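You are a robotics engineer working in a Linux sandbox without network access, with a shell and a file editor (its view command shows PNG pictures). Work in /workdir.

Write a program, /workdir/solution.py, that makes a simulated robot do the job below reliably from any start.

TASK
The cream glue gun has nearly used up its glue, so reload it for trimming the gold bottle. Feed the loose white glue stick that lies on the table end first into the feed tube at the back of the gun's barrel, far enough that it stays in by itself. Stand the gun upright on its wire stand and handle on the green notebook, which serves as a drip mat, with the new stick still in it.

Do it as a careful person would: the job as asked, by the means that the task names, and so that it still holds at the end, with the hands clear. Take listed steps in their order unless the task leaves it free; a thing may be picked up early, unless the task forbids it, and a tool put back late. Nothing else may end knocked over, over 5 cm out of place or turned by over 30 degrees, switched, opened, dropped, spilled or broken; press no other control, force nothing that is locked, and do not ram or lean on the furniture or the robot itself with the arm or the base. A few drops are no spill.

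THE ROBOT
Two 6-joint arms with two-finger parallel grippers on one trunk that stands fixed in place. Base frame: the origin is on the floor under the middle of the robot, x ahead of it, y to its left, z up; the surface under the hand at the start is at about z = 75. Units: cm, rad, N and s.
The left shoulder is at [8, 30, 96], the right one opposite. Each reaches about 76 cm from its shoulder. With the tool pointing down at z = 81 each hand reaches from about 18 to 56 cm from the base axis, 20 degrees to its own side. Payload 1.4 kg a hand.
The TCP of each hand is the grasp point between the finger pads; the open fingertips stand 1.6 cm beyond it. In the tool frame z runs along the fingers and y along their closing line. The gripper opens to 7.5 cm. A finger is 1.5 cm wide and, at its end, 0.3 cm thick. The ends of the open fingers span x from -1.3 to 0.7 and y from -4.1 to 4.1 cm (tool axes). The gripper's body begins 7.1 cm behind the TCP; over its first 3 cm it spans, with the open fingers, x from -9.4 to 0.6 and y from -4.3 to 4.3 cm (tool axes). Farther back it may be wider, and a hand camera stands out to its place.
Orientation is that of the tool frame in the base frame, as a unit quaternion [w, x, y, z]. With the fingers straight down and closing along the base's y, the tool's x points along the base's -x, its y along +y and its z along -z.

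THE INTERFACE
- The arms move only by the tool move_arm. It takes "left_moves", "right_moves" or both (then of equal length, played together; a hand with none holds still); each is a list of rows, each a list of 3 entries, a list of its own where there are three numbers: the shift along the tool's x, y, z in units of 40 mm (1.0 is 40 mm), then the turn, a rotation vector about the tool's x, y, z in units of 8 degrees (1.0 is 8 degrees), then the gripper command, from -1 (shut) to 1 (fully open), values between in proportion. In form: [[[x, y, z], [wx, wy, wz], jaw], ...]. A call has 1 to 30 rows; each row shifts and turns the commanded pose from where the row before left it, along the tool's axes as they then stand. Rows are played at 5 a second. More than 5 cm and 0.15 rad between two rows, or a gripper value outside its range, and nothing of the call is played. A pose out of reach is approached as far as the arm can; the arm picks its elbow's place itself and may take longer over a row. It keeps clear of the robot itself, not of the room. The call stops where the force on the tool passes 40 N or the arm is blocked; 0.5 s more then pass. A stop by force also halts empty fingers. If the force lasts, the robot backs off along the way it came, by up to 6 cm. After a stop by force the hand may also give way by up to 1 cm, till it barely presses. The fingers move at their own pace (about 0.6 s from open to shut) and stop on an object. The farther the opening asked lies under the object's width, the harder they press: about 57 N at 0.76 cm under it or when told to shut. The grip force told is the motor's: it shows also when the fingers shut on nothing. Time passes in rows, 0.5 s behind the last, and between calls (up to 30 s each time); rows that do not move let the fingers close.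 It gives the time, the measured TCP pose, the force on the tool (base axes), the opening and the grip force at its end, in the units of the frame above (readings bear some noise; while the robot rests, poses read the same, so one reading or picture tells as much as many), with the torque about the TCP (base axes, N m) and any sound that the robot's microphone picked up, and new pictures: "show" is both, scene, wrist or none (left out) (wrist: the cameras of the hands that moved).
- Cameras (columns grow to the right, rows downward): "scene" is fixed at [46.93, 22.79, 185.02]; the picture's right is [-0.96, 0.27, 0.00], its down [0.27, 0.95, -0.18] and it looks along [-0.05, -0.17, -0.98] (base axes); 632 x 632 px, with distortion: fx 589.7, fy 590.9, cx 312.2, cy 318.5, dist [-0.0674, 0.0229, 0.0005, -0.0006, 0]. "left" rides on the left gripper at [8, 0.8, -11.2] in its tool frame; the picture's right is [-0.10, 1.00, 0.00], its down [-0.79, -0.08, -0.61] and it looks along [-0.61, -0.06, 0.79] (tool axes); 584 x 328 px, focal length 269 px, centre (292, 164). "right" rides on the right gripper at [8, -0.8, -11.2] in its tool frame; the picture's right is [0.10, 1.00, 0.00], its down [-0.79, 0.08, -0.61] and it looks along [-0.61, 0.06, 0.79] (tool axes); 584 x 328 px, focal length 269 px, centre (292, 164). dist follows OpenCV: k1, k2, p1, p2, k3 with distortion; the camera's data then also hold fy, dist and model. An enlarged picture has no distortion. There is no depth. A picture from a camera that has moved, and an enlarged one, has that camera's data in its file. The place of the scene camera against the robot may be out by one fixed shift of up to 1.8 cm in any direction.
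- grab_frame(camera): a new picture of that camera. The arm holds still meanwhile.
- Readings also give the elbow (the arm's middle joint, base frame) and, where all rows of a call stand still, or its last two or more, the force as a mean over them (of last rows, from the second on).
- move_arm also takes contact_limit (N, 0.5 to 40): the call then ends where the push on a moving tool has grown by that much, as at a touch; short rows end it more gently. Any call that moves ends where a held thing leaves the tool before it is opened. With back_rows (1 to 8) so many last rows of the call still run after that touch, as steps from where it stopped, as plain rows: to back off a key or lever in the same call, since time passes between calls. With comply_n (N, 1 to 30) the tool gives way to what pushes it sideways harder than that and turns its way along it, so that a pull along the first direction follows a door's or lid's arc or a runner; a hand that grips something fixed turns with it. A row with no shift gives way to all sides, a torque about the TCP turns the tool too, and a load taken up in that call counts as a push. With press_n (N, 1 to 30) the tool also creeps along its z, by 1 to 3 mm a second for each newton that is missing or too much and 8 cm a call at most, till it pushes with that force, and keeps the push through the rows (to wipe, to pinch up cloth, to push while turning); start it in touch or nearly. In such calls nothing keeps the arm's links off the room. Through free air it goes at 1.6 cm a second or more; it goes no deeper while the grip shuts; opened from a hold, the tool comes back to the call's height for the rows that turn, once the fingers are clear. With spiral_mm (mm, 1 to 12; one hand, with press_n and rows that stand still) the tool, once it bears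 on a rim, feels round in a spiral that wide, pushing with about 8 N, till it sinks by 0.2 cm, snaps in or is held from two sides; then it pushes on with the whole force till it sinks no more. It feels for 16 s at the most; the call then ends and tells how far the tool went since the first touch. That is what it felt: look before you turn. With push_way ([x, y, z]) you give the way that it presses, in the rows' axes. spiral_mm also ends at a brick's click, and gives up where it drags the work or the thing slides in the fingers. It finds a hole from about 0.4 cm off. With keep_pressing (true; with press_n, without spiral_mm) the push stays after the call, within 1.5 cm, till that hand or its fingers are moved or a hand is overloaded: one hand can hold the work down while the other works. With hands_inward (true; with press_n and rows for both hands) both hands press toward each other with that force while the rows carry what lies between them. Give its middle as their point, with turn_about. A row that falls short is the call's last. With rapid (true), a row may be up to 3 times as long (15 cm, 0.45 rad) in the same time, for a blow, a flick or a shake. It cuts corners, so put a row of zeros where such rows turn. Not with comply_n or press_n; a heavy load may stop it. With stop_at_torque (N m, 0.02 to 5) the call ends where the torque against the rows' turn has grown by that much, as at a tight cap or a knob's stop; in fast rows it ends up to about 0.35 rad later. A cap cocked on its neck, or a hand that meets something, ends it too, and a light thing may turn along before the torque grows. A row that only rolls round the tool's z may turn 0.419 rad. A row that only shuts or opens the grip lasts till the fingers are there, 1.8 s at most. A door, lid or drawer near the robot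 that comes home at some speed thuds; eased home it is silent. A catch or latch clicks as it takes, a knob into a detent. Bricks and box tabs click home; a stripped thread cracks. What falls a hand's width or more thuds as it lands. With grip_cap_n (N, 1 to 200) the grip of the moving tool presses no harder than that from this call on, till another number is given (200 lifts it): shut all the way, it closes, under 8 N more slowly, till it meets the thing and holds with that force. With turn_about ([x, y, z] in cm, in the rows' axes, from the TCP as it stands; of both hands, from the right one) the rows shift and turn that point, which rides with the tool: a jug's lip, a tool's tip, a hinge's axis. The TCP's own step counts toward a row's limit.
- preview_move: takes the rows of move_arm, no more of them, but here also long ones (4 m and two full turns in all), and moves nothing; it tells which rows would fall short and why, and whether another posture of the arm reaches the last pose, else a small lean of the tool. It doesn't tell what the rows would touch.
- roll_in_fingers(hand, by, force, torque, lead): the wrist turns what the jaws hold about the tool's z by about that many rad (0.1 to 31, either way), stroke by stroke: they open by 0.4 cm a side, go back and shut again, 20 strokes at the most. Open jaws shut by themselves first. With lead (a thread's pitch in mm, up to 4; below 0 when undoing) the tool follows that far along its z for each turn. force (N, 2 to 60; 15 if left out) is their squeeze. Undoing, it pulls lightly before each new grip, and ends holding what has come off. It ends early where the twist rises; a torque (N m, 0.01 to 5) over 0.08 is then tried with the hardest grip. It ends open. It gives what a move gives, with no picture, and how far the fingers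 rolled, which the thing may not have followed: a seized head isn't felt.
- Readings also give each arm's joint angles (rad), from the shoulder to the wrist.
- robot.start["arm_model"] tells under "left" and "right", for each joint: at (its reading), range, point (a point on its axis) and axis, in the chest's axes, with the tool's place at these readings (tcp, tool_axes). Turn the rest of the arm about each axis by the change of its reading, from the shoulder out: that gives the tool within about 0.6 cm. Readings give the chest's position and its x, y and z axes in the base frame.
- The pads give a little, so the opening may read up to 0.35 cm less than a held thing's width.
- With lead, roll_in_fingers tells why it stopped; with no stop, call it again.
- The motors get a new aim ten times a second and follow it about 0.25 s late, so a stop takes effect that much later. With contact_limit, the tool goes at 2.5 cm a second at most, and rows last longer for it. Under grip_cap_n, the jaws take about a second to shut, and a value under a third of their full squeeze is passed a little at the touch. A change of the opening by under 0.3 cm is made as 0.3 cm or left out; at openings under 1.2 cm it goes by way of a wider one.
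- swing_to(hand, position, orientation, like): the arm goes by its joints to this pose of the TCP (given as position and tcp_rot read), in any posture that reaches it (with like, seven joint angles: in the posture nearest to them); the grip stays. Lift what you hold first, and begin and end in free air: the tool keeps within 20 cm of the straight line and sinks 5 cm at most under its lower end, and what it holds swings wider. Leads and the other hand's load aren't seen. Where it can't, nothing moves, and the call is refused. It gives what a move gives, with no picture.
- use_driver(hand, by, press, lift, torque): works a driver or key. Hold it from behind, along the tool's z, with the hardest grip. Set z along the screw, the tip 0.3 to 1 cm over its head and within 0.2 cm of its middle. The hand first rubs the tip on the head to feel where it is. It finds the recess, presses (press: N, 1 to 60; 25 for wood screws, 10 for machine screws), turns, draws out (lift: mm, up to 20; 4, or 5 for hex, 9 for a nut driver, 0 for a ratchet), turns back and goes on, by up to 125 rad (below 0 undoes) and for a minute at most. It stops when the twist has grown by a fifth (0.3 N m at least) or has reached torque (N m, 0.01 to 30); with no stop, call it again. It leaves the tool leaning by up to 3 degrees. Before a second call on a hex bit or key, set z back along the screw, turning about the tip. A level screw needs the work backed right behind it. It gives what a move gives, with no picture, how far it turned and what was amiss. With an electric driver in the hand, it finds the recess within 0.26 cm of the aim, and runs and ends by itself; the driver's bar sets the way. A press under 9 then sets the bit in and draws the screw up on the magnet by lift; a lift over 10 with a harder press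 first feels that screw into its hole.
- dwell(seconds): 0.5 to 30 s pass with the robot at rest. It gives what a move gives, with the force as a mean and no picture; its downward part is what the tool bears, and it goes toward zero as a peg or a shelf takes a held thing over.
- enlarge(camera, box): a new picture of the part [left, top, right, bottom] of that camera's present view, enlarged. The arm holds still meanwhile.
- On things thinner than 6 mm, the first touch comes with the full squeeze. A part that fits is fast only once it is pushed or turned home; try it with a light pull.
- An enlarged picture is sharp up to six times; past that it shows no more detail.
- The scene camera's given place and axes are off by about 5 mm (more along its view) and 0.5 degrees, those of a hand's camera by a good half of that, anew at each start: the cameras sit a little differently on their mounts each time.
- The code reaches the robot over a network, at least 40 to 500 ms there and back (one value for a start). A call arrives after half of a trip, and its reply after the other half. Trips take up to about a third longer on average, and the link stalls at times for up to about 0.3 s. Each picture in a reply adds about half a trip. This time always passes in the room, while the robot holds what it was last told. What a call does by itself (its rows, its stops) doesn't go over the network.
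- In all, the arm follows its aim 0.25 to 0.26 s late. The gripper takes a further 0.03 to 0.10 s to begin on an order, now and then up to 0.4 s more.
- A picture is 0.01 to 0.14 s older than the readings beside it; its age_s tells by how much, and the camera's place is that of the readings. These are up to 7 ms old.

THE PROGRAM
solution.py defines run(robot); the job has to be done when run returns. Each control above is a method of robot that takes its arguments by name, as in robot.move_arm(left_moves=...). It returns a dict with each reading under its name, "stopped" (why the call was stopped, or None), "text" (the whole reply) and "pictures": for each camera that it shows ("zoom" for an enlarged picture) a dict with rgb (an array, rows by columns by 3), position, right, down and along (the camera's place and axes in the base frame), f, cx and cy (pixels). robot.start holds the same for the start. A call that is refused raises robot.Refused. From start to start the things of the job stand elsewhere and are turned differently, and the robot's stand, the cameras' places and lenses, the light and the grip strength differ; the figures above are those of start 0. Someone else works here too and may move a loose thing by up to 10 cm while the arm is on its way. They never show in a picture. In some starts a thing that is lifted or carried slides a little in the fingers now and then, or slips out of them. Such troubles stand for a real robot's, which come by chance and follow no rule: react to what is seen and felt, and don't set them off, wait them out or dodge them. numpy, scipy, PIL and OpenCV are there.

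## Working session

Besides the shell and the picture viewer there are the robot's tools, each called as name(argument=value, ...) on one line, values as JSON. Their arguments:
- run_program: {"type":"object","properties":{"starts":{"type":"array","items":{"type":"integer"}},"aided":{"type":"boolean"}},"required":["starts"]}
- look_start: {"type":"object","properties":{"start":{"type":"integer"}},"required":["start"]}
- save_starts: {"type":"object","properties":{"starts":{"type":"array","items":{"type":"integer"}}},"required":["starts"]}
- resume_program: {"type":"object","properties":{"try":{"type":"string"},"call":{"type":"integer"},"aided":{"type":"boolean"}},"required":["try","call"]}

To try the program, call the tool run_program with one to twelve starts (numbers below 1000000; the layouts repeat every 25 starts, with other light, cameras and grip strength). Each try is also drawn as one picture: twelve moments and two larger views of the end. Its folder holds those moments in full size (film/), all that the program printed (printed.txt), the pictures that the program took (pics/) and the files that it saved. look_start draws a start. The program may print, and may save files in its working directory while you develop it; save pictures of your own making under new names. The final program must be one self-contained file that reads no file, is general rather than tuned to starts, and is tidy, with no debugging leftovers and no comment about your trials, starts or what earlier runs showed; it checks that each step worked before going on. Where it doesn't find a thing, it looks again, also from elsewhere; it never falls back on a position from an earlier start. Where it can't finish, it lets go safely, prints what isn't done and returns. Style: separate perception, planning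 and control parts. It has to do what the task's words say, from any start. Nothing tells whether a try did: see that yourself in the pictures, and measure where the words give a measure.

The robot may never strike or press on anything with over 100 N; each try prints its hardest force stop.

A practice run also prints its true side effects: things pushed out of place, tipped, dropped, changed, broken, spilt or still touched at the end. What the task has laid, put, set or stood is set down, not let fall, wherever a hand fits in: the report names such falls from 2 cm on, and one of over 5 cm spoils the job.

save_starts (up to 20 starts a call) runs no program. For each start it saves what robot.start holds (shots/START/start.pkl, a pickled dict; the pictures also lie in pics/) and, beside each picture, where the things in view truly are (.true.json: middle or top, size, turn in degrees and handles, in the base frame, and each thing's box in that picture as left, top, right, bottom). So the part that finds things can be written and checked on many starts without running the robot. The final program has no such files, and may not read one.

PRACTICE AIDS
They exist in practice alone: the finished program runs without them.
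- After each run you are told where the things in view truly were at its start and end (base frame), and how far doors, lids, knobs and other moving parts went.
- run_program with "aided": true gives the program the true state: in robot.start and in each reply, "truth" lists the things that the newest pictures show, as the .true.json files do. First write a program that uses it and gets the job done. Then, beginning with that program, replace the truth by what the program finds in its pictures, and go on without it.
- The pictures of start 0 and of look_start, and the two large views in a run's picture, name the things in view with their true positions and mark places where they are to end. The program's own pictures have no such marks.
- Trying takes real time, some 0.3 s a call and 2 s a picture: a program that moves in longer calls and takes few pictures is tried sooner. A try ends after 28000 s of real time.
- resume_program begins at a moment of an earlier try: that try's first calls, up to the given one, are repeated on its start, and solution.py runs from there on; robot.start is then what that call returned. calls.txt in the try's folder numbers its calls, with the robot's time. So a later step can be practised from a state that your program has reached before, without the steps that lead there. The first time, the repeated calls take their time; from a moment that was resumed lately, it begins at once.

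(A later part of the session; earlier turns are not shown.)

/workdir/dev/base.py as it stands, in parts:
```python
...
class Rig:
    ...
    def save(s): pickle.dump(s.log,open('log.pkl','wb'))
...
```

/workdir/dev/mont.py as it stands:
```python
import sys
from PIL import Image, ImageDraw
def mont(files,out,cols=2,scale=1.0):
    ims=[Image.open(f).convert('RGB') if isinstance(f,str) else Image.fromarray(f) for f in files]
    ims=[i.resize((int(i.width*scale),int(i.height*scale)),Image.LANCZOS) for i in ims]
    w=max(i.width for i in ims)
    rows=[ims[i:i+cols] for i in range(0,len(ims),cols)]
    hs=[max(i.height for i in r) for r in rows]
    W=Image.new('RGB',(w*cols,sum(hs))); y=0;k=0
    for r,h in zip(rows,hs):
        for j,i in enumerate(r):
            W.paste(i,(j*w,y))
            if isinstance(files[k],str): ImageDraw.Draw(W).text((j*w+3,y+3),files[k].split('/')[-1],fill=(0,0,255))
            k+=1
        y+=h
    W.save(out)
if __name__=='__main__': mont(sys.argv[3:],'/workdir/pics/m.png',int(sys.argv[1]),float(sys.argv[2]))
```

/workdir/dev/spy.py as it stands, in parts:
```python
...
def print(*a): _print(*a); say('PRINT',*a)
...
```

run_program(starts=[400,401,402,403,404,405,406,407,408,409,410,411])

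```text
start 400: the program ran to its end; ended at 272 s after 213 calls; force stops 0; side effects: none; picture: runs/037_start400/film.png
truly, at the start (base frame, cm): glue stick middle [50.0, -27.0, 75.5], turned 0.0 degrees; glue gun feed tube top [57.0, -6.2, 84.9], turned 0.0 degrees; glue gun middle [57.0, -7.3, 81.4], turned -90.0 degrees; notebook middle [54.6, 34.2, 75.6], turned 164.0 degrees; glue gun trigger middle [57.0, -8.4, 79.4], slid to -0.0 (shut 0.0, open 1.4); wooden gift tag middle [64.5, -39.0, 75.1], turned -78.0 degrees; red satin ribbon middle [70.0, -26.6, 75.2], its own corners [[58.4, -25.2, 75.0], [58.7, -28.9, 75.0], [81.4, -27.5, 75.7], [81.4, -24.2, 75.1]], 100% lying open; gold rhinestone strip middle [71.4, -20.9, 75.1], its own corners [[60.1, -21.8, 75.1], [60.3, -23.2, 75.1], [82.9, -20.7, 75.1], [82.7, -19.2, 75.1]], 100% lying open; box lid middle [67.5, -51.0, 80.2], turned -84.0 degrees; wire stand middle [57.0, -0.8, 76.0], turned to -0.0 degrees (shut 0.0, open 62.0); gift box middle [67.5, -51.0, 77.6], turned -84.0 degrees; silver rhinestone strip middle [70.2, 8.0, 75.1], its own corners [[59.6, 11.7, 75.1], [59.2, 10.2, 75.1], [81.1, 5.1, 75.1], [81.5, 6.6, 75.1]], 100% lying open; gold rosette middle [77.5, -31.0, 75.4], turned -80.0 degrees; silver rosette middle [80.0, -35.5, 75.4], turned -60.0 degrees; glue stick cup middle [66.5, -63.5, 78.0], turned -90.0 degrees
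truly, at the end (base frame, cm): glue stick middle [57.3, 37.3, 88.7], turned 111.0 degrees; glue gun feed tube top [54.2, 34.3, 86.2], turned 135.0 degrees; glue gun middle [55.0, 35.1, 82.7], turned 45.0 degrees; notebook middle [54.6, 34.2, 75.6], turned 163.0 degrees; heat switch middle [57.7, 35.5, 83.3], slid to 0.0 (shut 0.0, open 0.6); glue gun trigger middle [55.8, 35.9, 80.7], slid to -0.0 (shut 0.0, open 1.4); wire stand middle [50.4, 30.5, 77.3], turned to -0.0 degrees (shut 0.0, open 62.0); box lid middle [67.5, -51.0, 80.2], turned -84.0 degrees; wooden gift tag middle [64.5, -39.0, 75.1], turned -78.0 degrees
truly, parts that move: glue gun trigger slides from 0 (shut) to 14 (open) mm: -0 at the start, -0 to -0 on the way, -0 at the end; wire stand turns from 0 (shut) to 62 (open) degrees: -0 at the start, -0 to 0.6 on the way, -0 at the end; heat switch slides from 0 (shut) to 6 (open) mm: 0 at the start, 0 to 0 on the way, 0 at the end; dial turns from 0 (shut) to 355 (open) degrees: 0 at the start, 0 to 0 on the way, 0 at the end
Trouble: the glue gun has slipped out of the fingers.
Trouble: the glue gun has slipped out of the fingers.
Done: the stick is 4.0 cm deep in the gun, which stands on the notebook.

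start 401: the program ran to its end; ended at 127 s after 113 calls; force stops 0; side effects: none; picture: runs/037_start401/film.png
truly, at the start (base frame, cm): glue stick middle [45.0, -27.0, 75.5], turned 0.0 degrees; glue gun feed tube top [52.0, -6.2, 84.9], turned 0.0 degrees; glue gun middle [52.0, -7.3, 81.4], turned -90.0 degrees; notebook middle [55.2, 37.8, 75.6], turned -155.0 degrees; heat switch middle [50.3, -9.5, 82.0], slid to 0.0 (shut 0.0, open 0.6); wooden gift tag middle [59.5, -39.0, 75.1], turned -78.0 degrees; glue gun trigger middle [52.0, -8.4, 79.4], slid to -0.0 (shut 0.0, open 1.4); red satin ribbon middle [65.0, -26.6, 75.2], its own corners [[53.4, -25.2, 75.0], [53.7, -28.9, 75.0], [76.4, -27.5, 75.7], [76.4, -24.2, 75.1]], 100% lying open; gold rhinestone strip middle [66.4, -20.9, 75.1], its own corners [[55.1, -21.8, 75.1], [55.3, -23.2, 75.1], [77.9, -20.7, 75.1], [77.7, -19.2, 75.1]], 100% lying open; box lid middle [62.5, -51.0, 80.2], turned -84.0 degrees; gift box middle [62.5, -51.0, 77.6], turned -84.0 degrees; wire stand middle [52.0, -0.8, 76.0], turned to -0.0 degrees (shut 0.0, open 62.0); gold rosette middle [72.5, -31.0, 75.4], turned -80.0 degrees; silver rhinestone strip middle [65.2, 8.0, 75.1], its own corners [[54.6, 11.7, 75.1], [54.2, 10.2, 75.1], [76.1, 5.1, 75.1], [76.5, 6.6, 75.1]], 100% lying open; silver rosette middle [75.0, -35.5, 75.4], turned -60.0 degrees; paint dish middle [72.0, 52.0, 76.7], turned -90.0 degrees
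truly, at the end (base frame, cm): glue stick middle [58.4, 35.5, 88.8], turned 113.0 degrees; glue gun feed tube top [55.1, 38.0, 86.2], turned 53.0 degrees; glue gun middle [55.9, 37.3, 82.7], turned -37.0 degrees; notebook middle [55.2, 37.8, 75.6], turned -155.0 degrees; wire stand middle [50.8, 41.2, 77.3], turned to -0.0 degrees (shut 0.0, open 62.0); heat switch middle [56.7, 34.6, 83.3], slid to 0.0 (shut 0.0, open 0.6); box lid middle [62.5, -51.0, 80.2], turned -84.0 degrees; wooden gift tag middle [59.5, -39.0, 75.1], turned -78.0 degrees; gift box middle [62.5, -51.0, 77.6], turned -84.0 degrees; glue stick cup middle [61.5, -63.5, 78.0], turned -90.0 degrees
truly, parts that move: heat switch slides from 0 (shut) to 6 (open) mm: 0 at the start, 0 to 0 on the way, 0 at the end; glue gun trigger slides from 0 (shut) to 14 (open) mm: -0 at the start, -0 to -0 on the way, -0 at the end; wire stand turns from 0 (shut) to 62 (open) degrees: -0 at the start, -0 to 0.3 on the way, -0 at the end; dial turns from 0 (shut) to 355 (open) degrees: 0 at the start, 0 to 0 on the way, 0 at the end
Done: the stick is 4.0 cm deep in the gun, which stands on the notebook.

start 402: the program ran to its end; ended at 128 s after 114 calls; force stops 0; side effects: none; picture: runs/037_start402/film.png
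truly, at the start (base frame, cm): glue stick middle [45.0, -27.0, 75.5], turned 0.0 degrees; glue gun feed tube top [52.0, -6.2, 84.9], turned 0.0 degrees; glue gun middle [52.0, -7.3, 81.4], turned -90.0 degrees; notebook middle [45.8, 27.0, 75.6], turned 114.0 degrees; heat switch middle [50.3, -9.5, 82.0], slid to 0.0 (shut 0.0, open 0.6); wooden gift tag middle [59.5, -39.0, 75.1], turned -78.0 degrees; glue gun trigger middle [52.0, -8.4, 79.4], slid to -0.0 (shut 0.0, open 1.4); red satin ribbon middle [65.0, -26.6, 75.2], its own corners [[53.4, -25.2, 75.0], [53.7, -28.9, 75.0], [76.4, -27.5, 75.7], [76.4, -24.2, 75.1]], 100% lying open; gold rhinestone strip middle [66.4, -20.9, 75.1], its own corners [[55.1, -21.8, 75.1], [55.3, -23.2, 75.1], [77.9, -20.7, 75.1], [77.7, -19.2, 75.1]], 100% lying open; box lid middle [62.5, -51.0, 80.2], turned -84.0 degrees; gift box middle [62.5, -51.0, 77.6], turned -84.0 degrees; wire stand middle [52.0, -0.8, 76.0], turned to -0.0 degrees (shut 0.0, open 62.0); gold rosette middle [72.5, -31.0, 75.4], turned -80.0 degrees; silver rhinestone strip middle [65.2, 8.0, 75.1], its own corners [[54.6, 11.7, 75.1], [54.2, 10.2, 75.1], [76.1, 5.1, 75.1], [76.5, 6.6, 75.1]], 100% lying open; silver rosette middle [75.0, -35.5, 75.4], turned -60.0 degrees; glue stick cup middle [61.5, -63.5, 78.0], turned -90.0 degrees
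truly, at the end (base frame, cm): glue stick middle [50.7, 27.1, 88.9], turned 146.0 degrees; glue gun feed tube top [46.1, 27.6, 86.2], turned 85.0 degrees; glue gun middle [47.2, 27.5, 82.7], turned -5.0 degrees; notebook middle [45.8, 27.0, 75.6], turned 114.0 degrees; wire stand middle [40.8, 28.0, 77.3], turned to -0.0 degrees (shut 0.0, open 62.0); heat switch middle [49.3, 25.7, 83.3], slid to 0.0 (shut 0.0, open 0.6); box lid middle [62.5, -51.0, 80.2], turned -84.0 degrees; wooden gift tag middle [59.5, -39.0, 75.1], turned -78.0 degrees; gift box middle [62.5, -51.0, 77.6], turned -84.0 degrees; glue stick cup middle [61.5, -63.5, 78.0], turned -90.0 degrees
truly, parts that move: heat switch slides from 0 (shut) to 6 (open) mm: 0 at the start, 0 to 0 on the way, 0 at the end; glue gun trigger slides from 0 (shut) to 14 (open) mm: -0 at the start, -0 to -0 on the way, -0 at the end; wire stand turns from 0 (shut) to 62 (open) degrees: -0 at the start, -0 to 1.4 on the way, -0 at the end
Done: the stick is 3.6 cm deep in the gun, which stands on the notebook.

start 403: the program ran to its end; ended at 112 s after 112 calls; force stops 0; side effects: none; picture: runs/037_start403/film.png
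truly, at the start (base frame, cm): glue stick middle [45.0, -27.0, 75.5], turned 0.0 degrees; glue gun feed tube top [52.0, -6.2, 84.9], turned 0.0 degrees; glue gun middle [52.0, -7.3, 81.4], turned -90.0 degrees; notebook middle [47.3, 25.0, 75.6], turned -122.0 degrees; heat switch middle [50.3, -9.5, 82.0], slid to 0.0 (shut 0.0, open 0.6); wooden gift tag middle [59.5, -39.0, 75.1], turned -78.0 degrees; glue gun trigger middle [52.0, -8.4, 79.4], slid to -0.0 (shut 0.0, open 1.4); red satin ribbon middle [65.0, -26.6, 75.2], its own corners [[53.4, -25.2, 75.0], [53.7, -28.9, 75.0], [76.4, -27.5, 75.7], [76.4, -24.2, 75.1]], 100% lying open; gold rhinestone strip middle [66.4, -20.9, 75.1], its own corners [[55.1, -21.8, 75.1], [55.3, -23.2, 75.1], [77.9, -20.7, 75.1], [77.7, -19.2, 75.1]], 100% lying open; box lid middle [62.5, -51.0, 80.2], turned -84.0 degrees; gift box middle [62.5, -51.0, 77.6], turned -84.0 degrees; wire stand middle [52.0, -0.8, 76.0], turned to -0.0 degrees (shut 0.0, open 62.0); gold rosette middle [72.5, -31.0, 75.4], turned -80.0 degrees; silver rhinestone strip middle [65.2, 8.0, 75.1], its own corners [[54.6, 11.7, 75.1], [54.2, 10.2, 75.1], [76.1, 5.1, 75.1], [76.5, 6.6, 75.1]], 100% lying open; silver rosette middle [75.0, -35.5, 75.4], turned -60.0 degrees; paint dish middle [72.0, 52.0, 76.7], turned -90.0 degrees
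truly, at the end (base frame, cm): glue stick middle [49.5, 21.2, 88.8], turned 75.0 degrees; glue gun feed tube top [47.5, 24.9, 86.2], turned 29.0 degrees; glue gun middle [48.0, 24.0, 82.7], turned -61.0 degrees; notebook middle [47.3, 25.0, 75.6], turned -122.0 degrees; wire stand middle [44.9, 29.6, 77.3], turned to -0.0 degrees (shut 0.0, open 62.0); heat switch middle [47.6, 21.2, 83.3], slid to 0.0 (shut 0.0, open 0.6); glue gun trigger middle [48.6, 22.9, 80.7], slid to -0.0 (shut 0.0, open 1.4); box lid middle [62.5, -51.0, 80.2], turned -84.0 degrees; wooden gift tag middle [59.5, -39.0, 75.1], turned -78.0 degrees; gift box middle [62.5, -51.0, 77.6], turned -84.0 degrees; glue stick cup middle [61.5, -63.5, 78.0], turned -90.0 degrees
truly, parts that move: heat switch slides from 0 (shut) to 6 (open) mm: 0 at the start, 0 to 0 on the way, 0 at the end; glue gun trigger slides from 0 (shut) to 14 (open) mm: -0 at the start, -0 to -0 on the way, -0 at the end; wire stand turns from 0 (shut) to 62 (open) degrees: -0 at the start, -0 to 0.8 on the way, -0 at the end
Done: the stick is 4.0 cm deep in the gun, which stands on the notebook.

start 404: the program ran to its end; ended at 151 s after 121 calls; force stops 0; side effects: none; picture: runs/037_start404/film.png
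truly, at the start (base frame, cm): glue stick middle [55.0, -27.0, 75.5], turned 0.0 degrees; glue gun feed tube top [62.0, -6.2, 84.9], turned 0.0 degrees; glue gun middle [62.0, -7.3, 81.4], turned -90.0 degrees; notebook middle [65.1, 27.7, 75.6], turned -46.0 degrees; heat switch middle [60.3, -9.5, 82.0], slid to 0.0 (shut 0.0, open 0.6); glue gun trigger middle [62.0, -8.4, 79.4], slid to -0.0 (shut 0.0, open 1.4); wooden gift tag middle [69.5, -39.0, 75.1], turned -78.0 degrees; red satin ribbon middle [75.0, -26.6, 75.2], its own corners [[63.4, -25.2, 75.0], [63.7, -28.9, 75.0], [86.4, -27.5, 75.7], [86.4, -24.2, 75.1]], 100% lying open; wire stand middle [62.0, -0.8, 76.0], turned to -0.0 degrees (shut 0.0, open 62.0); box lid middle [72.5, -51.0, 80.2], turned -84.0 degrees; gold rhinestone strip middle [76.4, -20.9, 75.1], its own corners [[65.1, -21.8, 75.1], [65.3, -23.2, 75.1], [87.9, -20.7, 75.1], [87.7, -19.2, 75.1]], 100% lying open; gift box middle [72.5, -51.0, 77.6], turned -84.0 degrees; silver rhinestone strip middle [75.2, 8.0, 75.1], its own corners [[64.6, 11.7, 75.1], [64.2, 10.2, 75.1], [86.1, 5.1, 75.1], [86.5, 6.6, 75.1]], 100% lying open; gold rosette middle [82.5, -31.0, 75.4], turned -80.0 degrees
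truly, at the end (base frame, cm): glue stick middle [69.6, 28.5, 88.8], turned -74.0 degrees; glue gun feed tube top [65.3, 27.2, 86.2], turned 107.0 degrees; glue gun middle [66.4, 27.5, 82.7], turned 17.0 degrees; notebook middle [65.1, 27.7, 75.6], turned -46.0 degrees; wire stand middle [60.2, 25.6, 77.3], turned to -0.0 degrees (shut 0.0, open 62.0)
truly, parts that move: heat switch slides from 0 (shut) to 6 (open) mm: 0 at the start, 0 to 0 on the way, 0 at the end; glue gun trigger slides from 0 (shut) to 14 (open) mm: -0 at the start, -0 to -0 on the way, -0 at the end; wire stand turns from 0 (shut) to 62 (open) degrees: -0 at the start, -0 to 0.6 on the way, -0 at the end; dial turns from 0 (shut) to 355 (open) degrees: 0 at the start, 0 to 0 on the way, 0 at the end
Done: the stick is 3.8 cm deep in the gun, which stands on the notebook.

start 405: the program ran to its end; ended at 167 s after 108 calls; force stops 0; side effects: none; picture: runs/037_start405/film.png
truly, at the start (base frame, cm): glue stick middle [45.0, -27.0, 75.5], turned 0.0 degrees; glue gun feed tube top [52.0, -6.2, 84.9], turned 0.0 degrees; glue gun middle [52.0, -7.3, 81.4], turned -90.0 degrees; notebook middle [42.1, 24.2, 75.6], turned 100.0 degrees; heat switch middle [50.3, -9.5, 82.0], slid to 0.0 (shut 0.0, open 0.6); wooden gift tag middle [59.5, -39.0, 75.1], turned -78.0 degrees; glue gun trigger middle [52.0, -8.4, 79.4], slid to -0.0 (shut 0.0, open 1.4); red satin ribbon middle [65.0, -26.6, 75.2], its own corners [[53.4, -25.2, 75.0], [53.7, -28.9, 75.0], [76.4, -27.5, 75.7], [76.4, -24.2, 75.1]], 100% lying open; gold rhinestone strip middle [66.4, -20.9, 75.1], its own corners [[55.1, -21.8, 75.1], [55.3, -23.2, 75.1], [77.9, -20.7, 75.1], [77.7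, -19.2, 75.1]], 100% lying open; box lid middle [62.5, -51.0, 80.2], turned -84.0 degrees; gift box middle [62.5, -51.0, 77.6], turned -84.0 degrees; wire stand middle [52.0, -0.8, 76.0], turned to -0.0 degrees (shut 0.0, open 62.0); gold rosette middle [72.5, -31.0, 75.4], turned -80.0 degrees; silver rhinestone strip middle [65.2, 8.0, 75.1], its own corners [[54.6, 11.7, 75.1], [54.2, 10.2, 75.1], [76.1, 5.1, 75.1], [76.5, 6.6, 75.1]], 100% lying open; silver rosette middle [75.0, -35.5, 75.4], turned -60.0 degrees; paint dish middle [72.0, 52.0, 76.7], turned -90.0 degrees
truly, at the end (base frame, cm): glue stick middle [45.5, 26.8, 88.7], turned -127.0 degrees; glue gun feed tube top [42.2, 24.2, 86.2], turned 129.0 degrees; glue gun middle [43.0, 24.9, 82.7], turned 39.0 degrees; notebook middle [42.1, 24.2, 75.6], turned 100.0 degrees; glue gun trigger middle [43.9, 25.6, 80.7], slid to -0.0 (shut 0.0, open 1.4); wire stand middle [38.0, 20.8, 77.3], turned to 0.3 degrees (shut 0.0, open 62.0); box lid middle [62.5, -51.0, 80.2], turned -84.0 degrees; wooden gift tag middle [59.5, -39.0, 75.1], turned -78.0 degrees; gift box middle [62.5, -51.0, 77.6], turned -84.0 degrees; glue stick cup middle [61.5, -63.5, 78.0], turned -90.0 degrees
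truly, parts that move: heat switch slides from 0 (shut) to 6 (open) mm: 0 at the start, 0 to 0 on the way, 0 at the end; glue gun trigger slides from 0 (shut) to 14 (open) mm: -0 at the start, -0 to -0 on the way, -0 at the end; wire stand turns from 0 (shut) to 62 (open) degrees: -0 at the start, -0 to 0.6 on the way, 0.3 at the end
Done: the stick is 4.1 cm deep in the gun, which stands on the notebook.

start 406: the program ran to its end; ended at 117 s after 115 calls; force stops 0; side effects: none; picture: runs/037_start406/film.png
truly, at the start (base frame, cm): glue stick middle [55.0, -27.0, 75.5], turned 0.0 degrees; glue gun feed tube top [62.0, -6.2, 84.9], turned 0.0 degrees; glue gun middle [62.0, -7.3, 81.4], turned -90.0 degrees; notebook middle [60.3, 31.1, 75.6], turned 91.0 degrees; glue gun trigger middle [62.0, -8.4, 79.4], slid to -0.0 (shut 0.0, open 1.4); wooden gift tag middle [69.5, -39.0, 75.1], turned -78.0 degrees; red satin ribbon middle [75.0, -26.6, 75.2], its own corners [[63.4, -25.2, 75.0], [63.7, -28.9, 75.0], [86.4, -27.5, 75.7], [86.4, -24.2, 75.1]], 100% lying open; wire stand middle [62.0, -0.8, 76.0], turned to -0.0 degrees (shut 0.0, open 62.0); box lid middle [72.5, -51.0, 80.2], turned -84.0 degrees; gold rhinestone strip middle [76.4, -20.9, 75.1], its own corners [[65.1, -21.8, 75.1], [65.3, -23.2, 75.1], [87.9, -20.7, 75.1], [87.7, -19.2, 75.1]], 100% lying open; gift box middle [72.5, -51.0, 77.6], turned -84.0 degrees; silver rhinestone strip middle [75.2, 8.0, 75.1], its own corners [[64.6, 11.7, 75.1], [64.2, 10.2, 75.1], [86.1, 5.1, 75.1], [86.5, 6.6, 75.1]], 100% lying open; gold rosette middle [82.5, -31.0, 75.4], turned -80.0 degrees
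truly, at the end (base frame, cm): glue stick middle [64.3, 29.6, 88.8], turned 64.0 degrees; glue gun feed tube top [60.3, 31.7, 86.2], turned 63.0 degrees; glue gun middle [61.3, 31.2, 82.7], turned -27.0 degrees; notebook middle [60.3, 31.1, 75.6], turned 91.0 degrees; wire stand middle [55.5, 34.1, 77.3], turned to -0.0 degrees (shut 0.0, open 62.0); heat switch middle [62.5, 28.7, 83.3], slid to 0.0 (shut 0.0, open 0.6); glue gun trigger middle [62.3, 30.6, 80.7], slid to -0.0 (shut 0.0, open 1.4)
truly, parts that move: glue gun trigger slides from 0 (shut) to 14 (open) mm: -0 at the start, -0 to -0 on the way, -0 at the end; wire stand turns from 0 (shut) to 62 (open) degrees: -0 at the start, -0 to 0.3 on the way, -0 at the end; heat switch slides from 0 (shut) to 6 (open) mm: 0 at the start, 0 to 0 on the way, 0 at the end; dial turns from 0 (shut) to 355 (open) degrees: 0 at the start, 0 to 0 on the way, 0 at the end
Done: the stick is 3.7 cm deep in the gun, which stands on the notebook.

start 407: the program ran to its end; ended at 152 s after 113 calls; force stops 0; side effects: none; picture: runs/037_start407/film.png
truly, at the start (base frame, cm): glue stick middle [50.0, -27.0, 75.5], turned 0.0 degrees; glue gun feed tube top [57.0, -6.2, 84.9], turned 0.0 degrees; glue gun middle [57.0, -7.3, 81.4], turned -90.0 degrees; notebook middle [47.5, 31.4, 75.6], turned -48.0 degrees; glue gun trigger middle [57.0, -8.4, 79.4], slid to -0.0 (shut 0.0, open 1.4); wooden gift tag middle [64.5, -39.0, 75.1], turned -78.0 degrees; red satin ribbon middle [70.0, -26.6, 75.2], its own corners [[58.4, -25.2, 75.0], [58.7, -28.9, 75.0], [81.4, -27.5, 75.7], [81.4, -24.2, 75.1]], 100% lying open; gold rhinestone strip middle [71.4, -20.9, 75.1], its own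 corners [[60.1, -21.8, 75.1], [60.3, -23.2, 75.1], [82.9, -20.7, 75.1], [82.7, -19.2, 75.1]], 100% lying open; box lid middle [67.5, -51.0, 80.2], turned -84.0 degrees; wire stand middle [57.0, -0.8, 76.0], turned to -0.0 degrees (shut 0.0, open 62.0); gift box middle [67.5, -51.0, 77.6], turned -84.0 degrees; silver rhinestone strip middle [70.2, 8.0, 75.1], its own corners [[59.6, 11.7, 75.1], [59.2, 10.2, 75.1], [81.1, 5.1, 75.1], [81.5, 6.6, 75.1]], 100% lying open; gold rosette middle [77.5, -31.0, 75.4], turned -80.0 degrees; glue stick cup middle [66.5, -63.5, 78.0], turned -90.0 degrees
truly, at the end (base frame, cm): glue stick middle [52.6, 32.5, 88.8], turned -73.0 degrees; glue gun feed tube top [48.2, 31.5, 86.2], turned 103.0 degrees; glue gun middle [49.2, 31.7, 82.7], turned 13.0 degrees; notebook middle [47.5, 31.4, 75.6], turned -48.0 degrees; heat switch middle [51.8, 30.6, 83.3], slid to 0.0 (shut 0.0, open 0.6); glue gun trigger middle [50.4, 32.0, 80.7], slid to -0.0 (shut 0.0, open 1.4); wire stand middle [42.9, 30.3, 77.3], turned to -0.0 degrees (shut 0.0, open 62.0); box lid middle [67.5, -51.0, 80.2], turned -84.0 degrees; wooden gift tag middle [64.5, -39.0, 75.1], turned -78.0 degrees
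truly, parts that move: glue gun trigger slides from 0 (shut) to 14 (open) mm: -0 at the start, -0 to -0 on the way, -0 at the end; wire stand turns from 0 (shut) to 62 (open) degrees: -0 at the start, -0 to 0.9 on the way, -0 at the end; heat switch slides from 0 (shut) to 6 (open) mm: 0 at the start, 0 to 0 on the way, 0 at the end; dial turns from 0 (shut) to 355 (open) degrees: 0 at the start, 0 to 0 on the way, 0 at the end
Done: the stick is 3.7 cm deep in the gun, which stands on the notebook.

start 408: the program ran to its end; ended at 297 s after 248 calls; force stops 0; side effects: none; picture: runs/037_start408/film.png
truly, at the start (base frame, cm): glue stick middle [50.0, -27.0, 75.5], turned 0.0 degrees; glue gun feed tube top [57.0, -6.2, 84.9], turned 0.0 degrees; glue gun middle [57.0, -7.3, 81.4], turned -90.0 degrees; notebook middle [56.6, 24.5, 75.6], turned -7.0 degrees; glue gun trigger middle [57.0, -8.4, 79.4], slid to -0.0 (shut 0.0, open 1.4); wooden gift tag middle [64.5, -39.0, 75.1], turned -78.0 degrees; red satin ribbon middle [70.0, -26.6, 75.2], its own corners [[58.4, -25.2, 75.0], [58.7, -28.9, 75.0], [81.4, -27.5, 75.7], [81.4, -24.2, 75.1]], 100% lying open; gold rhinestone strip middle [71.4, -20.9, 75.1], its own corners [[60.1, -21.8, 75.1], [60.3, -23.2, 75.1], [82.9, -20.7, 75.1], [82.7, -19.2, 75.1]], 100% lying open; box lid middle [67.5, -51.0, 80.2], turned -84.0 degrees; wire stand middle [57.0, -0.8, 76.0], turned to -0.0 degrees (shut 0.0, open 62.0); gift box middle [67.5, -51.0, 77.6], turned -84.0 degrees; silver rhinestone strip middle [70.2, 8.0, 75.1], its own corners [[59.6, 11.7, 75.1], [59.2, 10.2, 75.1], [81.1, 5.1, 75.1], [81.5, 6.6, 75.1]], 100% lying open; glue stick cup middle [66.5, -63.5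, 78.0], turned -90.0 degrees
truly, at the end (base frame, cm): glue stick middle [59.1, 20.5, 88.7], turned 70.0 degrees; glue gun feed tube top [57.1, 24.4, 86.2], turned 27.0 degrees; glue gun middle [57.6, 23.4, 82.7], turned -63.0 degrees; notebook middle [56.6, 24.5, 75.6], turned -7.0 degrees; wire stand middle [54.7, 29.2, 77.3], turned to 0.3 degrees (shut 0.0, open 62.0); heat switch middle [57.1, 20.7, 83.3], slid to 0.0 (shut 0.0, open 0.6); box lid middle [67.5, -51.0, 80.2], turned -84.0 degrees; wooden gift tag middle [64.5, -39.0, 75.1], turned -78.0 degrees
truly, parts that move: glue gun trigger slides from 0 (shut) to 14 (open) mm: -0 at the start, -0 to -0 on the way, -0 at the end; wire stand turns from 0 (shut) to 62 (open) degrees: -0 at the start, -0 to 1.1 on the way, 0.3 at the end; heat switch slides from 0 (shut) to 6 (open) mm: 0 at the start, 0 to 0 on the way, 0 at the end
Trouble: the glue gun has slipped out of the fingers.
Done: the stick is 3.7 cm deep in the gun, which stands on the notebook.

start 409: the program ran to its end; ended at 134 s after 114 calls; force stops 0; side effects: none; picture: runs/037_start409/film.png
truly, at the start (base frame, cm): glue stick middle [55.0, -27.0, 75.5], turned 0.0 degrees; glue gun feed tube top [62.0, -6.2, 84.9], turned 0.0 degrees; glue gun middle [62.0, -7.3, 81.4], turned -90.0 degrees; notebook middle [58.6, 32.6, 75.6], turned -39.0 degrees; glue gun trigger middle [62.0, -8.4, 79.4], slid to -0.0 (shut 0.0, open 1.4); wooden gift tag middle [69.5, -39.0, 75.1], turned -78.0 degrees; red satin ribbon middle [75.0, -26.6, 75.2], its own corners [[63.4, -25.2, 75.0], [63.7, -28.9, 75.0], [86.4, -27.5, 75.7], [86.4, -24.2, 75.1]], 100% lying open; wire stand middle [62.0, -0.8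, 76.0], turned to -0.0 degrees (shut 0.0, open 62.0); box lid middle [72.5, -51.0, 80.2], turned -84.0 degrees; gold rhinestone strip middle [76.4, -20.9, 75.1], its own corners [[65.1, -21.8, 75.1], [65.3, -23.2, 75.1], [87.9, -20.7, 75.1], [87.7, -19.2, 75.1]], 100% lying open; gift box middle [72.5, -51.0, 77.6], turned -84.0 degrees; silver rhinestone strip middle [75.2, 8.0, 75.1], its own corners [[64.6, 11.7, 75.1], [64.2, 10.2, 75.1], [86.1, 5.1, 75.1], [86.5, 6.6, 75.1]], 100% lying open
truly, at the end (base frame, cm): glue stick middle [63.2, 34.2, 88.8], turned 176.0 degrees; glue gun feed tube top [59.1, 32.5, 86.2], turned 113.0 degrees; glue gun middle [60.1, 32.9, 82.7], turned 23.0 degrees; notebook middle [58.6, 32.6, 75.6], turned -40.0 degrees; wire stand middle [54.2, 30.4, 77.3], turned to -0.0 degrees (shut 0.0, open 62.0); glue gun trigger middle [61.2, 33.4, 80.7], slid to -0.0 (shut 0.0, open 1.4); heat switch middle [62.8, 32.2, 83.3], slid to 0.0 (shut 0.0, open 0.6)
truly, parts that move: glue gun trigger slides from 0 (shut) to 14 (open) mm: -0 at the start, -0 to -0 on the way, -0 at the end; wire stand turns from 0 (shut) to 62 (open) degrees: -0 at the start, -0 to 0.5 on the way, -0 at the end; heat switch slides from 0 (shut) to 6 (open) mm: 0 at the start, 0 to 0 on the way, 0 at the end; dial turns from 0 (shut) to 355 (open) degrees: 0 at the start, 0 to 0 on the way, 0 at the end
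Done: the stick is 4.0 cm deep in the gun, which stands on the notebook.

start 410: the program ran to its end; ended at 142 s after 115 calls; force stops 0; side effects: none; picture: runs/037_start410/film.png
truly, at the start (base frame, cm): glue stick middle [50.0, -27.0, 75.5], turned 0.0 degrees; glue gun feed tube top [57.0, -6.2, 84.9], turned 0.0 degrees; glue gun middle [57.0, -7.3, 81.4], turned -90.0 degrees; notebook middle [56.0, 29.0, 75.6], turned 17.0 degrees; glue gun trigger middle [57.0, -8.4, 79.4], slid to -0.0 (shut 0.0, open 1.4); wooden gift tag middle [64.5, -39.0, 75.1], turned -78.0 degrees; red satin ribbon middle [70.0, -26.6, 75.2], its own corners [[58.4, -25.2, 75.0], [58.7, -28.9, 75.0], [81.4, -27.5, 75.7], [81.4, -24.2, 75.1]], 100% lying open; gold rhinestone strip middle [71.4, -20.9, 75.1], its own corners [[60.1, -21.8, 75.1], [60.3, -23.2, 75.1], [82.9, -20.7, 75.1], [82.7, -19.2, 75.1]], 100% lying open; box lid middle [67.5, -51.0, 80.2], turned -84.0 degrees; wire stand middle [57.0, -0.8, 76.0], turned to -0.0 degrees (shut 0.0, open 62.0); gift box middle [67.5, -51.0, 77.6], turned -84.0 degrees; silver rhinestone strip middle [70.2, 8.0, 75.1], its own corners [[59.6, 11.7, 75.1], [59.2, 10.2, 75.1], [81.1, 5.1, 75.1], [81.5, 6.6, 75.1]], 100% lying open; gold rosette middle [77.5, -31.0, 75.4], turned -80.0 degrees; silver rosette middle [80.0, -35.5, 75.4], turned -60.0 degrees; glue stick cup middle [66.5, -63.5, 78.0], turned -90.0 degrees
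truly, at the end (base frame, cm): glue stick middle [59.5, 26.2, 88.8], turned 107.0 degrees; glue gun feed tube top [56.5, 29.4, 86.2], turned 44.0 degrees; glue gun middle [57.3, 28.7, 82.7], turned -46.0 degrees; notebook middle [56.0, 29.0, 75.6], turned 17.0 degrees; wire stand middle [52.8, 33.3, 77.3], turned to -0.0 degrees (shut 0.0, open 62.0); heat switch middle [57.6, 25.9, 83.3], slid to 0.0 (shut 0.0, open 0.6); glue gun trigger middle [58.1, 27.8, 80.7], slid to -0.0 (shut 0.0, open 1.4); box lid middle [67.5, -51.0, 80.2], turned -84.0 degrees; wooden gift tag middle [64.5, -39.0, 75.1], turned -78.0 degrees
truly, parts that move: glue gun trigger slides from 0 (shut) to 14 (open) mm: -0 at the start, -0 to -0 on the way, -0 at the end; wire stand turns from 0 (shut) to 62 (open) degrees: -0 at the start, -0 to 0.8 on the way, -0 at the end; heat switch slides from 0 (shut) to 6 (open) mm: 0 at the start, 0 to 0 on the way, 0 at the end; dial turns from 0 (shut) to 355 (open) degrees: 0 at the start, 0 to 0 on the way, 0 at the end
Done: the stick is 3.7 cm deep in the gun, which stands on the notebook.

start 411: the program ran to its end; ended at 145 s after 119 calls; force stops 0; side effects: none; picture: runs/037_start411/film.png
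truly, at the start (base frame, cm): glue stick middle [50.0, -27.0, 75.5], turned 0.0 degrees; glue gun feed tube top [57.0, -6.2, 84.9], turned 0.0 degrees; glue gun middle [57.0, -7.3, 81.4], turned -90.0 degrees; notebook middle [58.3, 33.6, 75.6], turned -7.0 degrees; glue gun trigger middle [57.0, -8.4, 79.4], slid to -0.0 (shut 0.0, open 1.4); wooden gift tag middle [64.5, -39.0, 75.1], turned -78.0 degrees; red satin ribbon middle [70.0, -26.6, 75.2], its own corners [[58.4, -25.2, 75.0], [58.7, -28.9, 75.0], [81.4, -27.5, 75.7], [81.4, -24.2, 75.1]], 100% lying open; gold rhinestone strip middle [71.4, -20.9, 75.1], its own corners [[60.1, -21.8, 75.1], [60.3, -23.2, 75.1], [82.9, -20.7, 75.1], [82.7, -19.2, 75.1]], 100% lying open; box lid middle [67.5, -51.0, 80.2], turned -84.0 degrees; wire stand middle [57.0, -0.8, 76.0], turned to -0.0 degrees (shut 0.0, open 62.0); gift box middle [67.5, -51.0, 77.6], turned -84.0 degrees; silver rhinestone strip middle [70.2, 8.0, 75.1], its own corners [[59.6, 11.7, 75.1], [59.2, 10.2, 75.1], [81.1, 5.1, 75.1], [81.5, 6.6, 75.1]], 100% lying open; gold rosette middle [77.5, -31.0, 75.4], turned -80.0 degrees; silver rosette middle [80.0, -35.5, 75.4], turned -60.0 degrees; glue stick cup middle [66.5, -63.5, 78.0], turned -90.0 degrees
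truly, at the end (base frame, cm): glue stick middle [61.4, 37.0, 88.7], turned -31.0 degrees; glue gun feed tube top [58.9, 33.4, 86.2], turned 144.0 degrees; glue gun middle [59.5, 34.3, 82.7], turned 54.0 degrees; notebook middle [58.3, 33.6, 75.6], turned -7.0 degrees; glue gun trigger middle [60.2, 35.2, 80.7], slid to -0.0 (shut 0.0, open 1.4); heat switch middle [62.2, 35.1, 83.3], slid to 0.0 (shut 0.0, open 0.6); wire stand middle [55.7, 29.1, 77.3], turned to -0.0 degrees (shut 0.0, open 62.0); box lid middle [67.5, -51.0, 80.2], turned -84.0 degrees; wooden gift tag middle [64.5, -39.0, 75.1], turned -78.0 degrees
truly, parts that move: glue gun trigger slides from 0 (shut) to 14 (open) mm: -0 at the start, -0 to -0 on the way, -0 at the end; wire stand turns from 0 (shut) to 62 (open) degrees: -0 at the start, -0 to 0.8 on the way, -0 at the end; heat switch slides from 0 (shut) to 6 (open) mm: 0 at the start, 0 to 0 on the way, 0 at the end; dial turns from 0 (shut) to 355 (open) degrees: 0 at the start, 0 to 0 on the way, 0 at the end
Done: the stick is 4.0 cm deep in the gun, which stands on the notebook.
```

```bash
cd /workdir; cmp solution.py bak/solution_037.py && echo same; ls runs | tail -15; ls runs/037_start408 runs/037_start408/film; cat runs/037_start408/printed.txt; cat dev/lib.py | head -80
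```

```text
same
036_start273
036_start296
036_start399
037_start400
037_start401
037_start402
037_start403
037_start404
037_start405
037_start406
037_start407
037_start408
037_start409
037_start410
037_start411
runs/037_start408:
calls.txt
film
film.png
pics
printed.txt
solution.py

runs/037_start408/film:
00_0s.png
01_8s.png
02_30s.png
03_55s.png
04_76s.png
05_100s.png
06_125s.png
07_150s.png
08_191s.png
09_220s.png
10_263s.png
11_297s.png
Trouble: the glue gun has slipped out of the fingers.
Done: the stick is 3.7 cm deep in the gun, which stands on the notebook.
import glob,pickle,sys,json,time
sys.path.insert(0,'/workdir/dev')
exec(compile(''.join(open(f).read() for f in sorted(glob.glob('/workdir/src/*.py'))),'/workdir/solution_all.py','exec'))
from mont import mont
np.set_printoptions(precision=2,suppress=True,linewidth=200)
def draw(pic,items,scale=1.0):
    im=cv2.resize(pic.rgb,None,fx=scale,fy=scale,interpolation=cv2.INTER_CUBIC)
    for parts,pose in items:
        pl,n,o=outline(parts,pose,pic,.2)
        for u,k in zip((pic.project(pose(pl))+.5)*scale-.5,o):
            cv2.circle(im,(int(u[0]*16),int(u[1]*16)),14,{'black':(0,255,0),'cream':(0,0,255),'white':(255,0,255)}.get(parts[k].colour,(0,255,255)),-1,cv2.LINE_AA,4)
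    return im
def load(run): return pickle.load(open(sorted(glob.glob(f'/workdir/runs/{run}*/log.pkl'),key=len)[0],'rb'))
def tr(rep,name):
    for t in rep.get('truth') or []:
        if t['name']==name: return t
def say(*a): print(*a)
def pose_at(L,i,side):
    r=[x for n,x in L[:i+1] if side+'_position' in x][-1]; w,x,y,z=r[side+'_tcp_rot']
    return Pose(r[side+'_position'],Rotation.from_quat([x,y,z,w]).as_matrix())
def pic_at(L,i): return Picture(list(L[i][1]['pictures'].values())[0])
def models(st):
    chest=Pose(st["chest position"],np.array(st["chest axes"]).T); return [ArmModel(st['arm_model'][s],chest) for s in('left','right')]
def show(ims,cols=3,scale=1.0): mont(ims,'/workdir/pics/m.png',cols,scale)
def tdepth(): return None
def gt(): return None
def true_gun(r):
    g,tb,ws=(tr(r,k) for k in('glue gun','glue gun feed tube','wire stand'))
    if not(g and tb and ws): return None
    W=np.array([g['centre'],g['handles'][0],tb['top'],ws['pivot'],ws['handles'][0]])
    M=np.array([[0,-7.3,81.4],[0,-13.4,79.2],[0,-6.2,84.9],[0,-.6,78.7],[0,-.9,75.2]])-[0,-9.63,75]
    R=Rotation.align_vectors(W-W.mean(0),M-M.mean(0))[0].as_matrix()
    return Pose(W.mean(0)-R@M.mean(0),R)
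def lines(run,key):
    import re
    d=sorted(glob.glob(f'/workdir/runs/{run}*'),key=len)[0]
    return [(int(re.match(r'\[(\d+)\]',l).group(1)),l.strip()) for l in open(d+'/log.txt') if key in l]
def tg(L,i):
    while true_gun(L[i][1]) is None: i-=1
    return true_gun(L[i][1])
def saved(run,n):
    from PIL import Image
    f=glob.glob(f'/workdir/runs/{run}/pics/{n:03d}_*.png')[0]
    d=json.load(open(f[:-4]+'.json')); d['rgb']=np.array(Image.open(f).convert('RGB'))
    return Picture(d)
```

View /workdir/runs/037_start408/film.png

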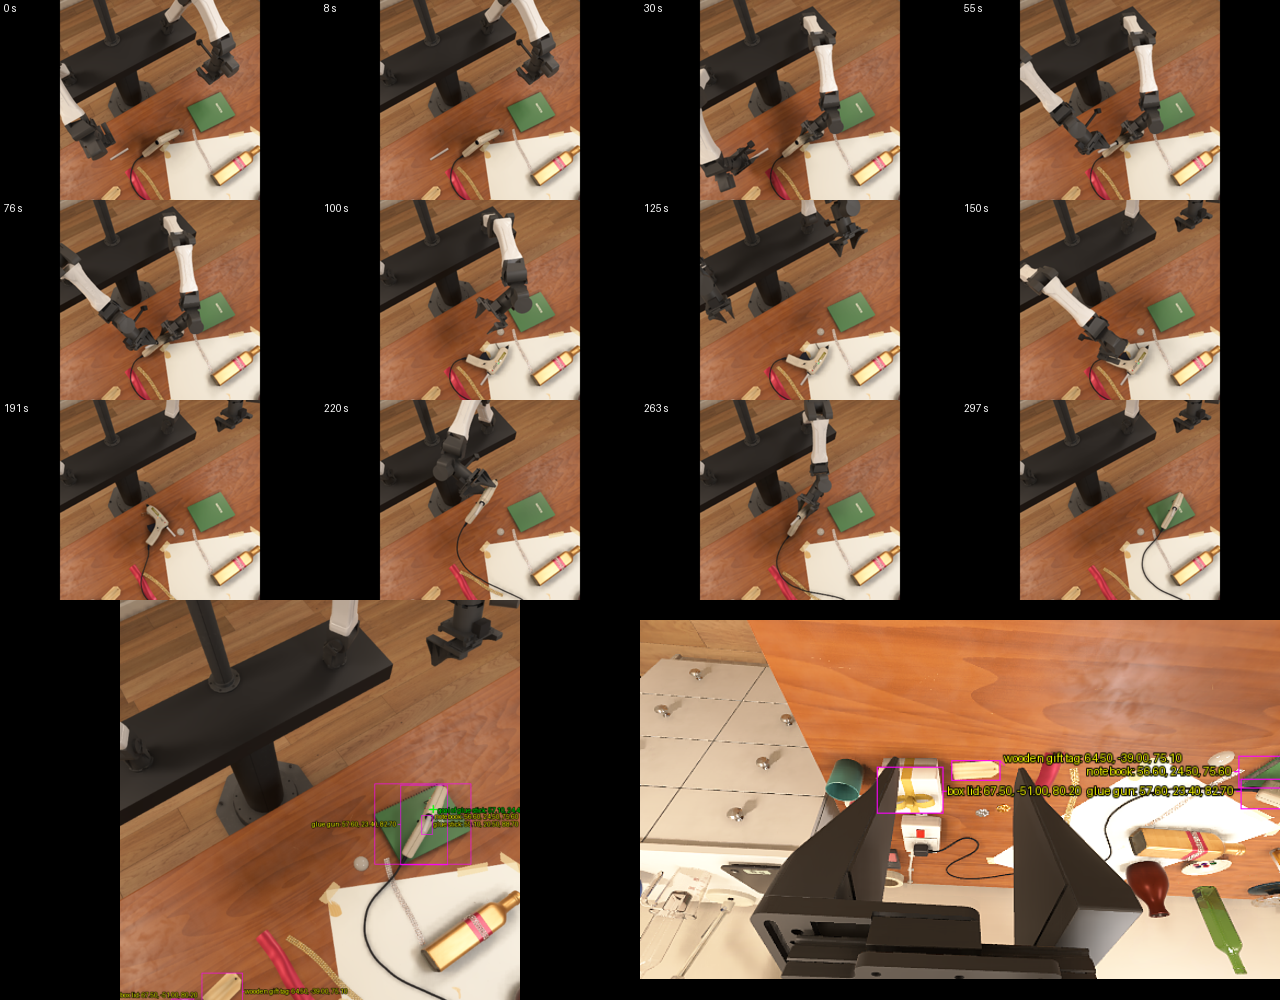

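```bash
cd /workdir; export OMP_NUM_THREADS=1; cat > dev/firstlast.py <<'E'
import sys,glob,numpy as np,cv2
from PIL import Image
run=sys.argv[1]; starts=sys.argv[2:]
tiles=[]
for s in starts:
    fs=sorted(glob.glob(f'/workdir/runs/{run}_start{s}/film/*.png'))
    a,b=[np.array(Image.open(f).convert('RGB')) for f in (fs[0],fs[-1])]
    ga,gb=[cv2.cvtColor(x,cv2.COLOR_RGB2GRAY) for x in (a,b)]
    mix=((a.astype(int)+b)//2).astype(np.uint8)
    t=np.hstack([a,b,mix]); t=cv2.resize(t,(1500,int(1500*t.shape[0]/t.shape[1])),interpolation=cv2.INTER_AREA)
    cv2.putText(t,s,(5,25),0,.9,(255,255,0),2); tiles.append(t)
Image.fromarray(np.vstack(tiles)).save('/workdir/pics/m.png')
print(a.shape)
E
python3 dev/firstlast.py 037 400 408 405; ls runs/037_start400/pics | head -50 | tr '\n' ' '; for s in runs/037*; do echo $s; cat $s/printed.txt; done
```

```text
(400, 640, 3)
000_left.json 000_left.png 000_right.json 000_right.png 000_scene.json 000_scene.png 001_scene.json 001_scene.png 002_left.json 002_left.png 003_right.json 003_right.png 004_scene.json 004_scene.png 005_zoom.json 005_zoom.png 006_scene.json 006_scene.png 007_zoom.json 007_zoom.png 010_scene.json 010_scene.png 011_zoom.json 011_zoom.png 017_zoom.json 017_zoom.png 022_zoom.json 022_zoom.png 025_zoom.json 025_zoom.png 029_zoom.json 029_zoom.png 031_scene.json 031_scene.png 032_zoom.json 032_zoom.png 038_zoom.json 038_zoom.png 043_scene.json 043_scene.png 044_zoom.json 044_zoom.png 049_zoom.json 049_zoom.png 052_zoom.json 052_zoom.png 056_zoom.json 056_zoom.png 059_zoom.json 059_zoom.png runs/037_start400
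Trouble: the glue gun has slipped out of the fingers.
Trouble: the glue gun has slipped out of the fingers.
Done: the stick is 4.0 cm deep in the gun, which stands on the notebook.
runs/037_start401
Done: the stick is 4.0 cm deep in the gun, which stands on the notebook.
runs/037_start402
Done: the stick is 3.6 cm deep in the gun, which stands on the notebook.
runs/037_start403
Done: the stick is 4.0 cm deep in the gun, which stands on the notebook.
runs/037_start404
Done: the stick is 3.8 cm deep in the gun, which stands on the notebook.
runs/037_start405
Done: the stick is 4.1 cm deep in the gun, which stands on the notebook.
runs/037_start406
Done: the stick is 3.7 cm deep in the gun, which stands on the notebook.
runs/037_start407
Done: the stick is 3.7 cm deep in the gun, which stands on the notebook.
runs/037_start408
Trouble: the glue gun has slipped out of the fingers.
Done: the stick is 3.7 cm deep in the gun, which stands on the notebook.
runs/037_start409
Done: the stick is 4.0 cm deep in the gun, which stands on the notebook.
runs/037_start410
Done: the stick is 3.7 cm deep in the gun, which stands on the notebook.
runs/037_start411
Done: the stick is 4.0 cm deep in the gun, which stands on the notebook.
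```

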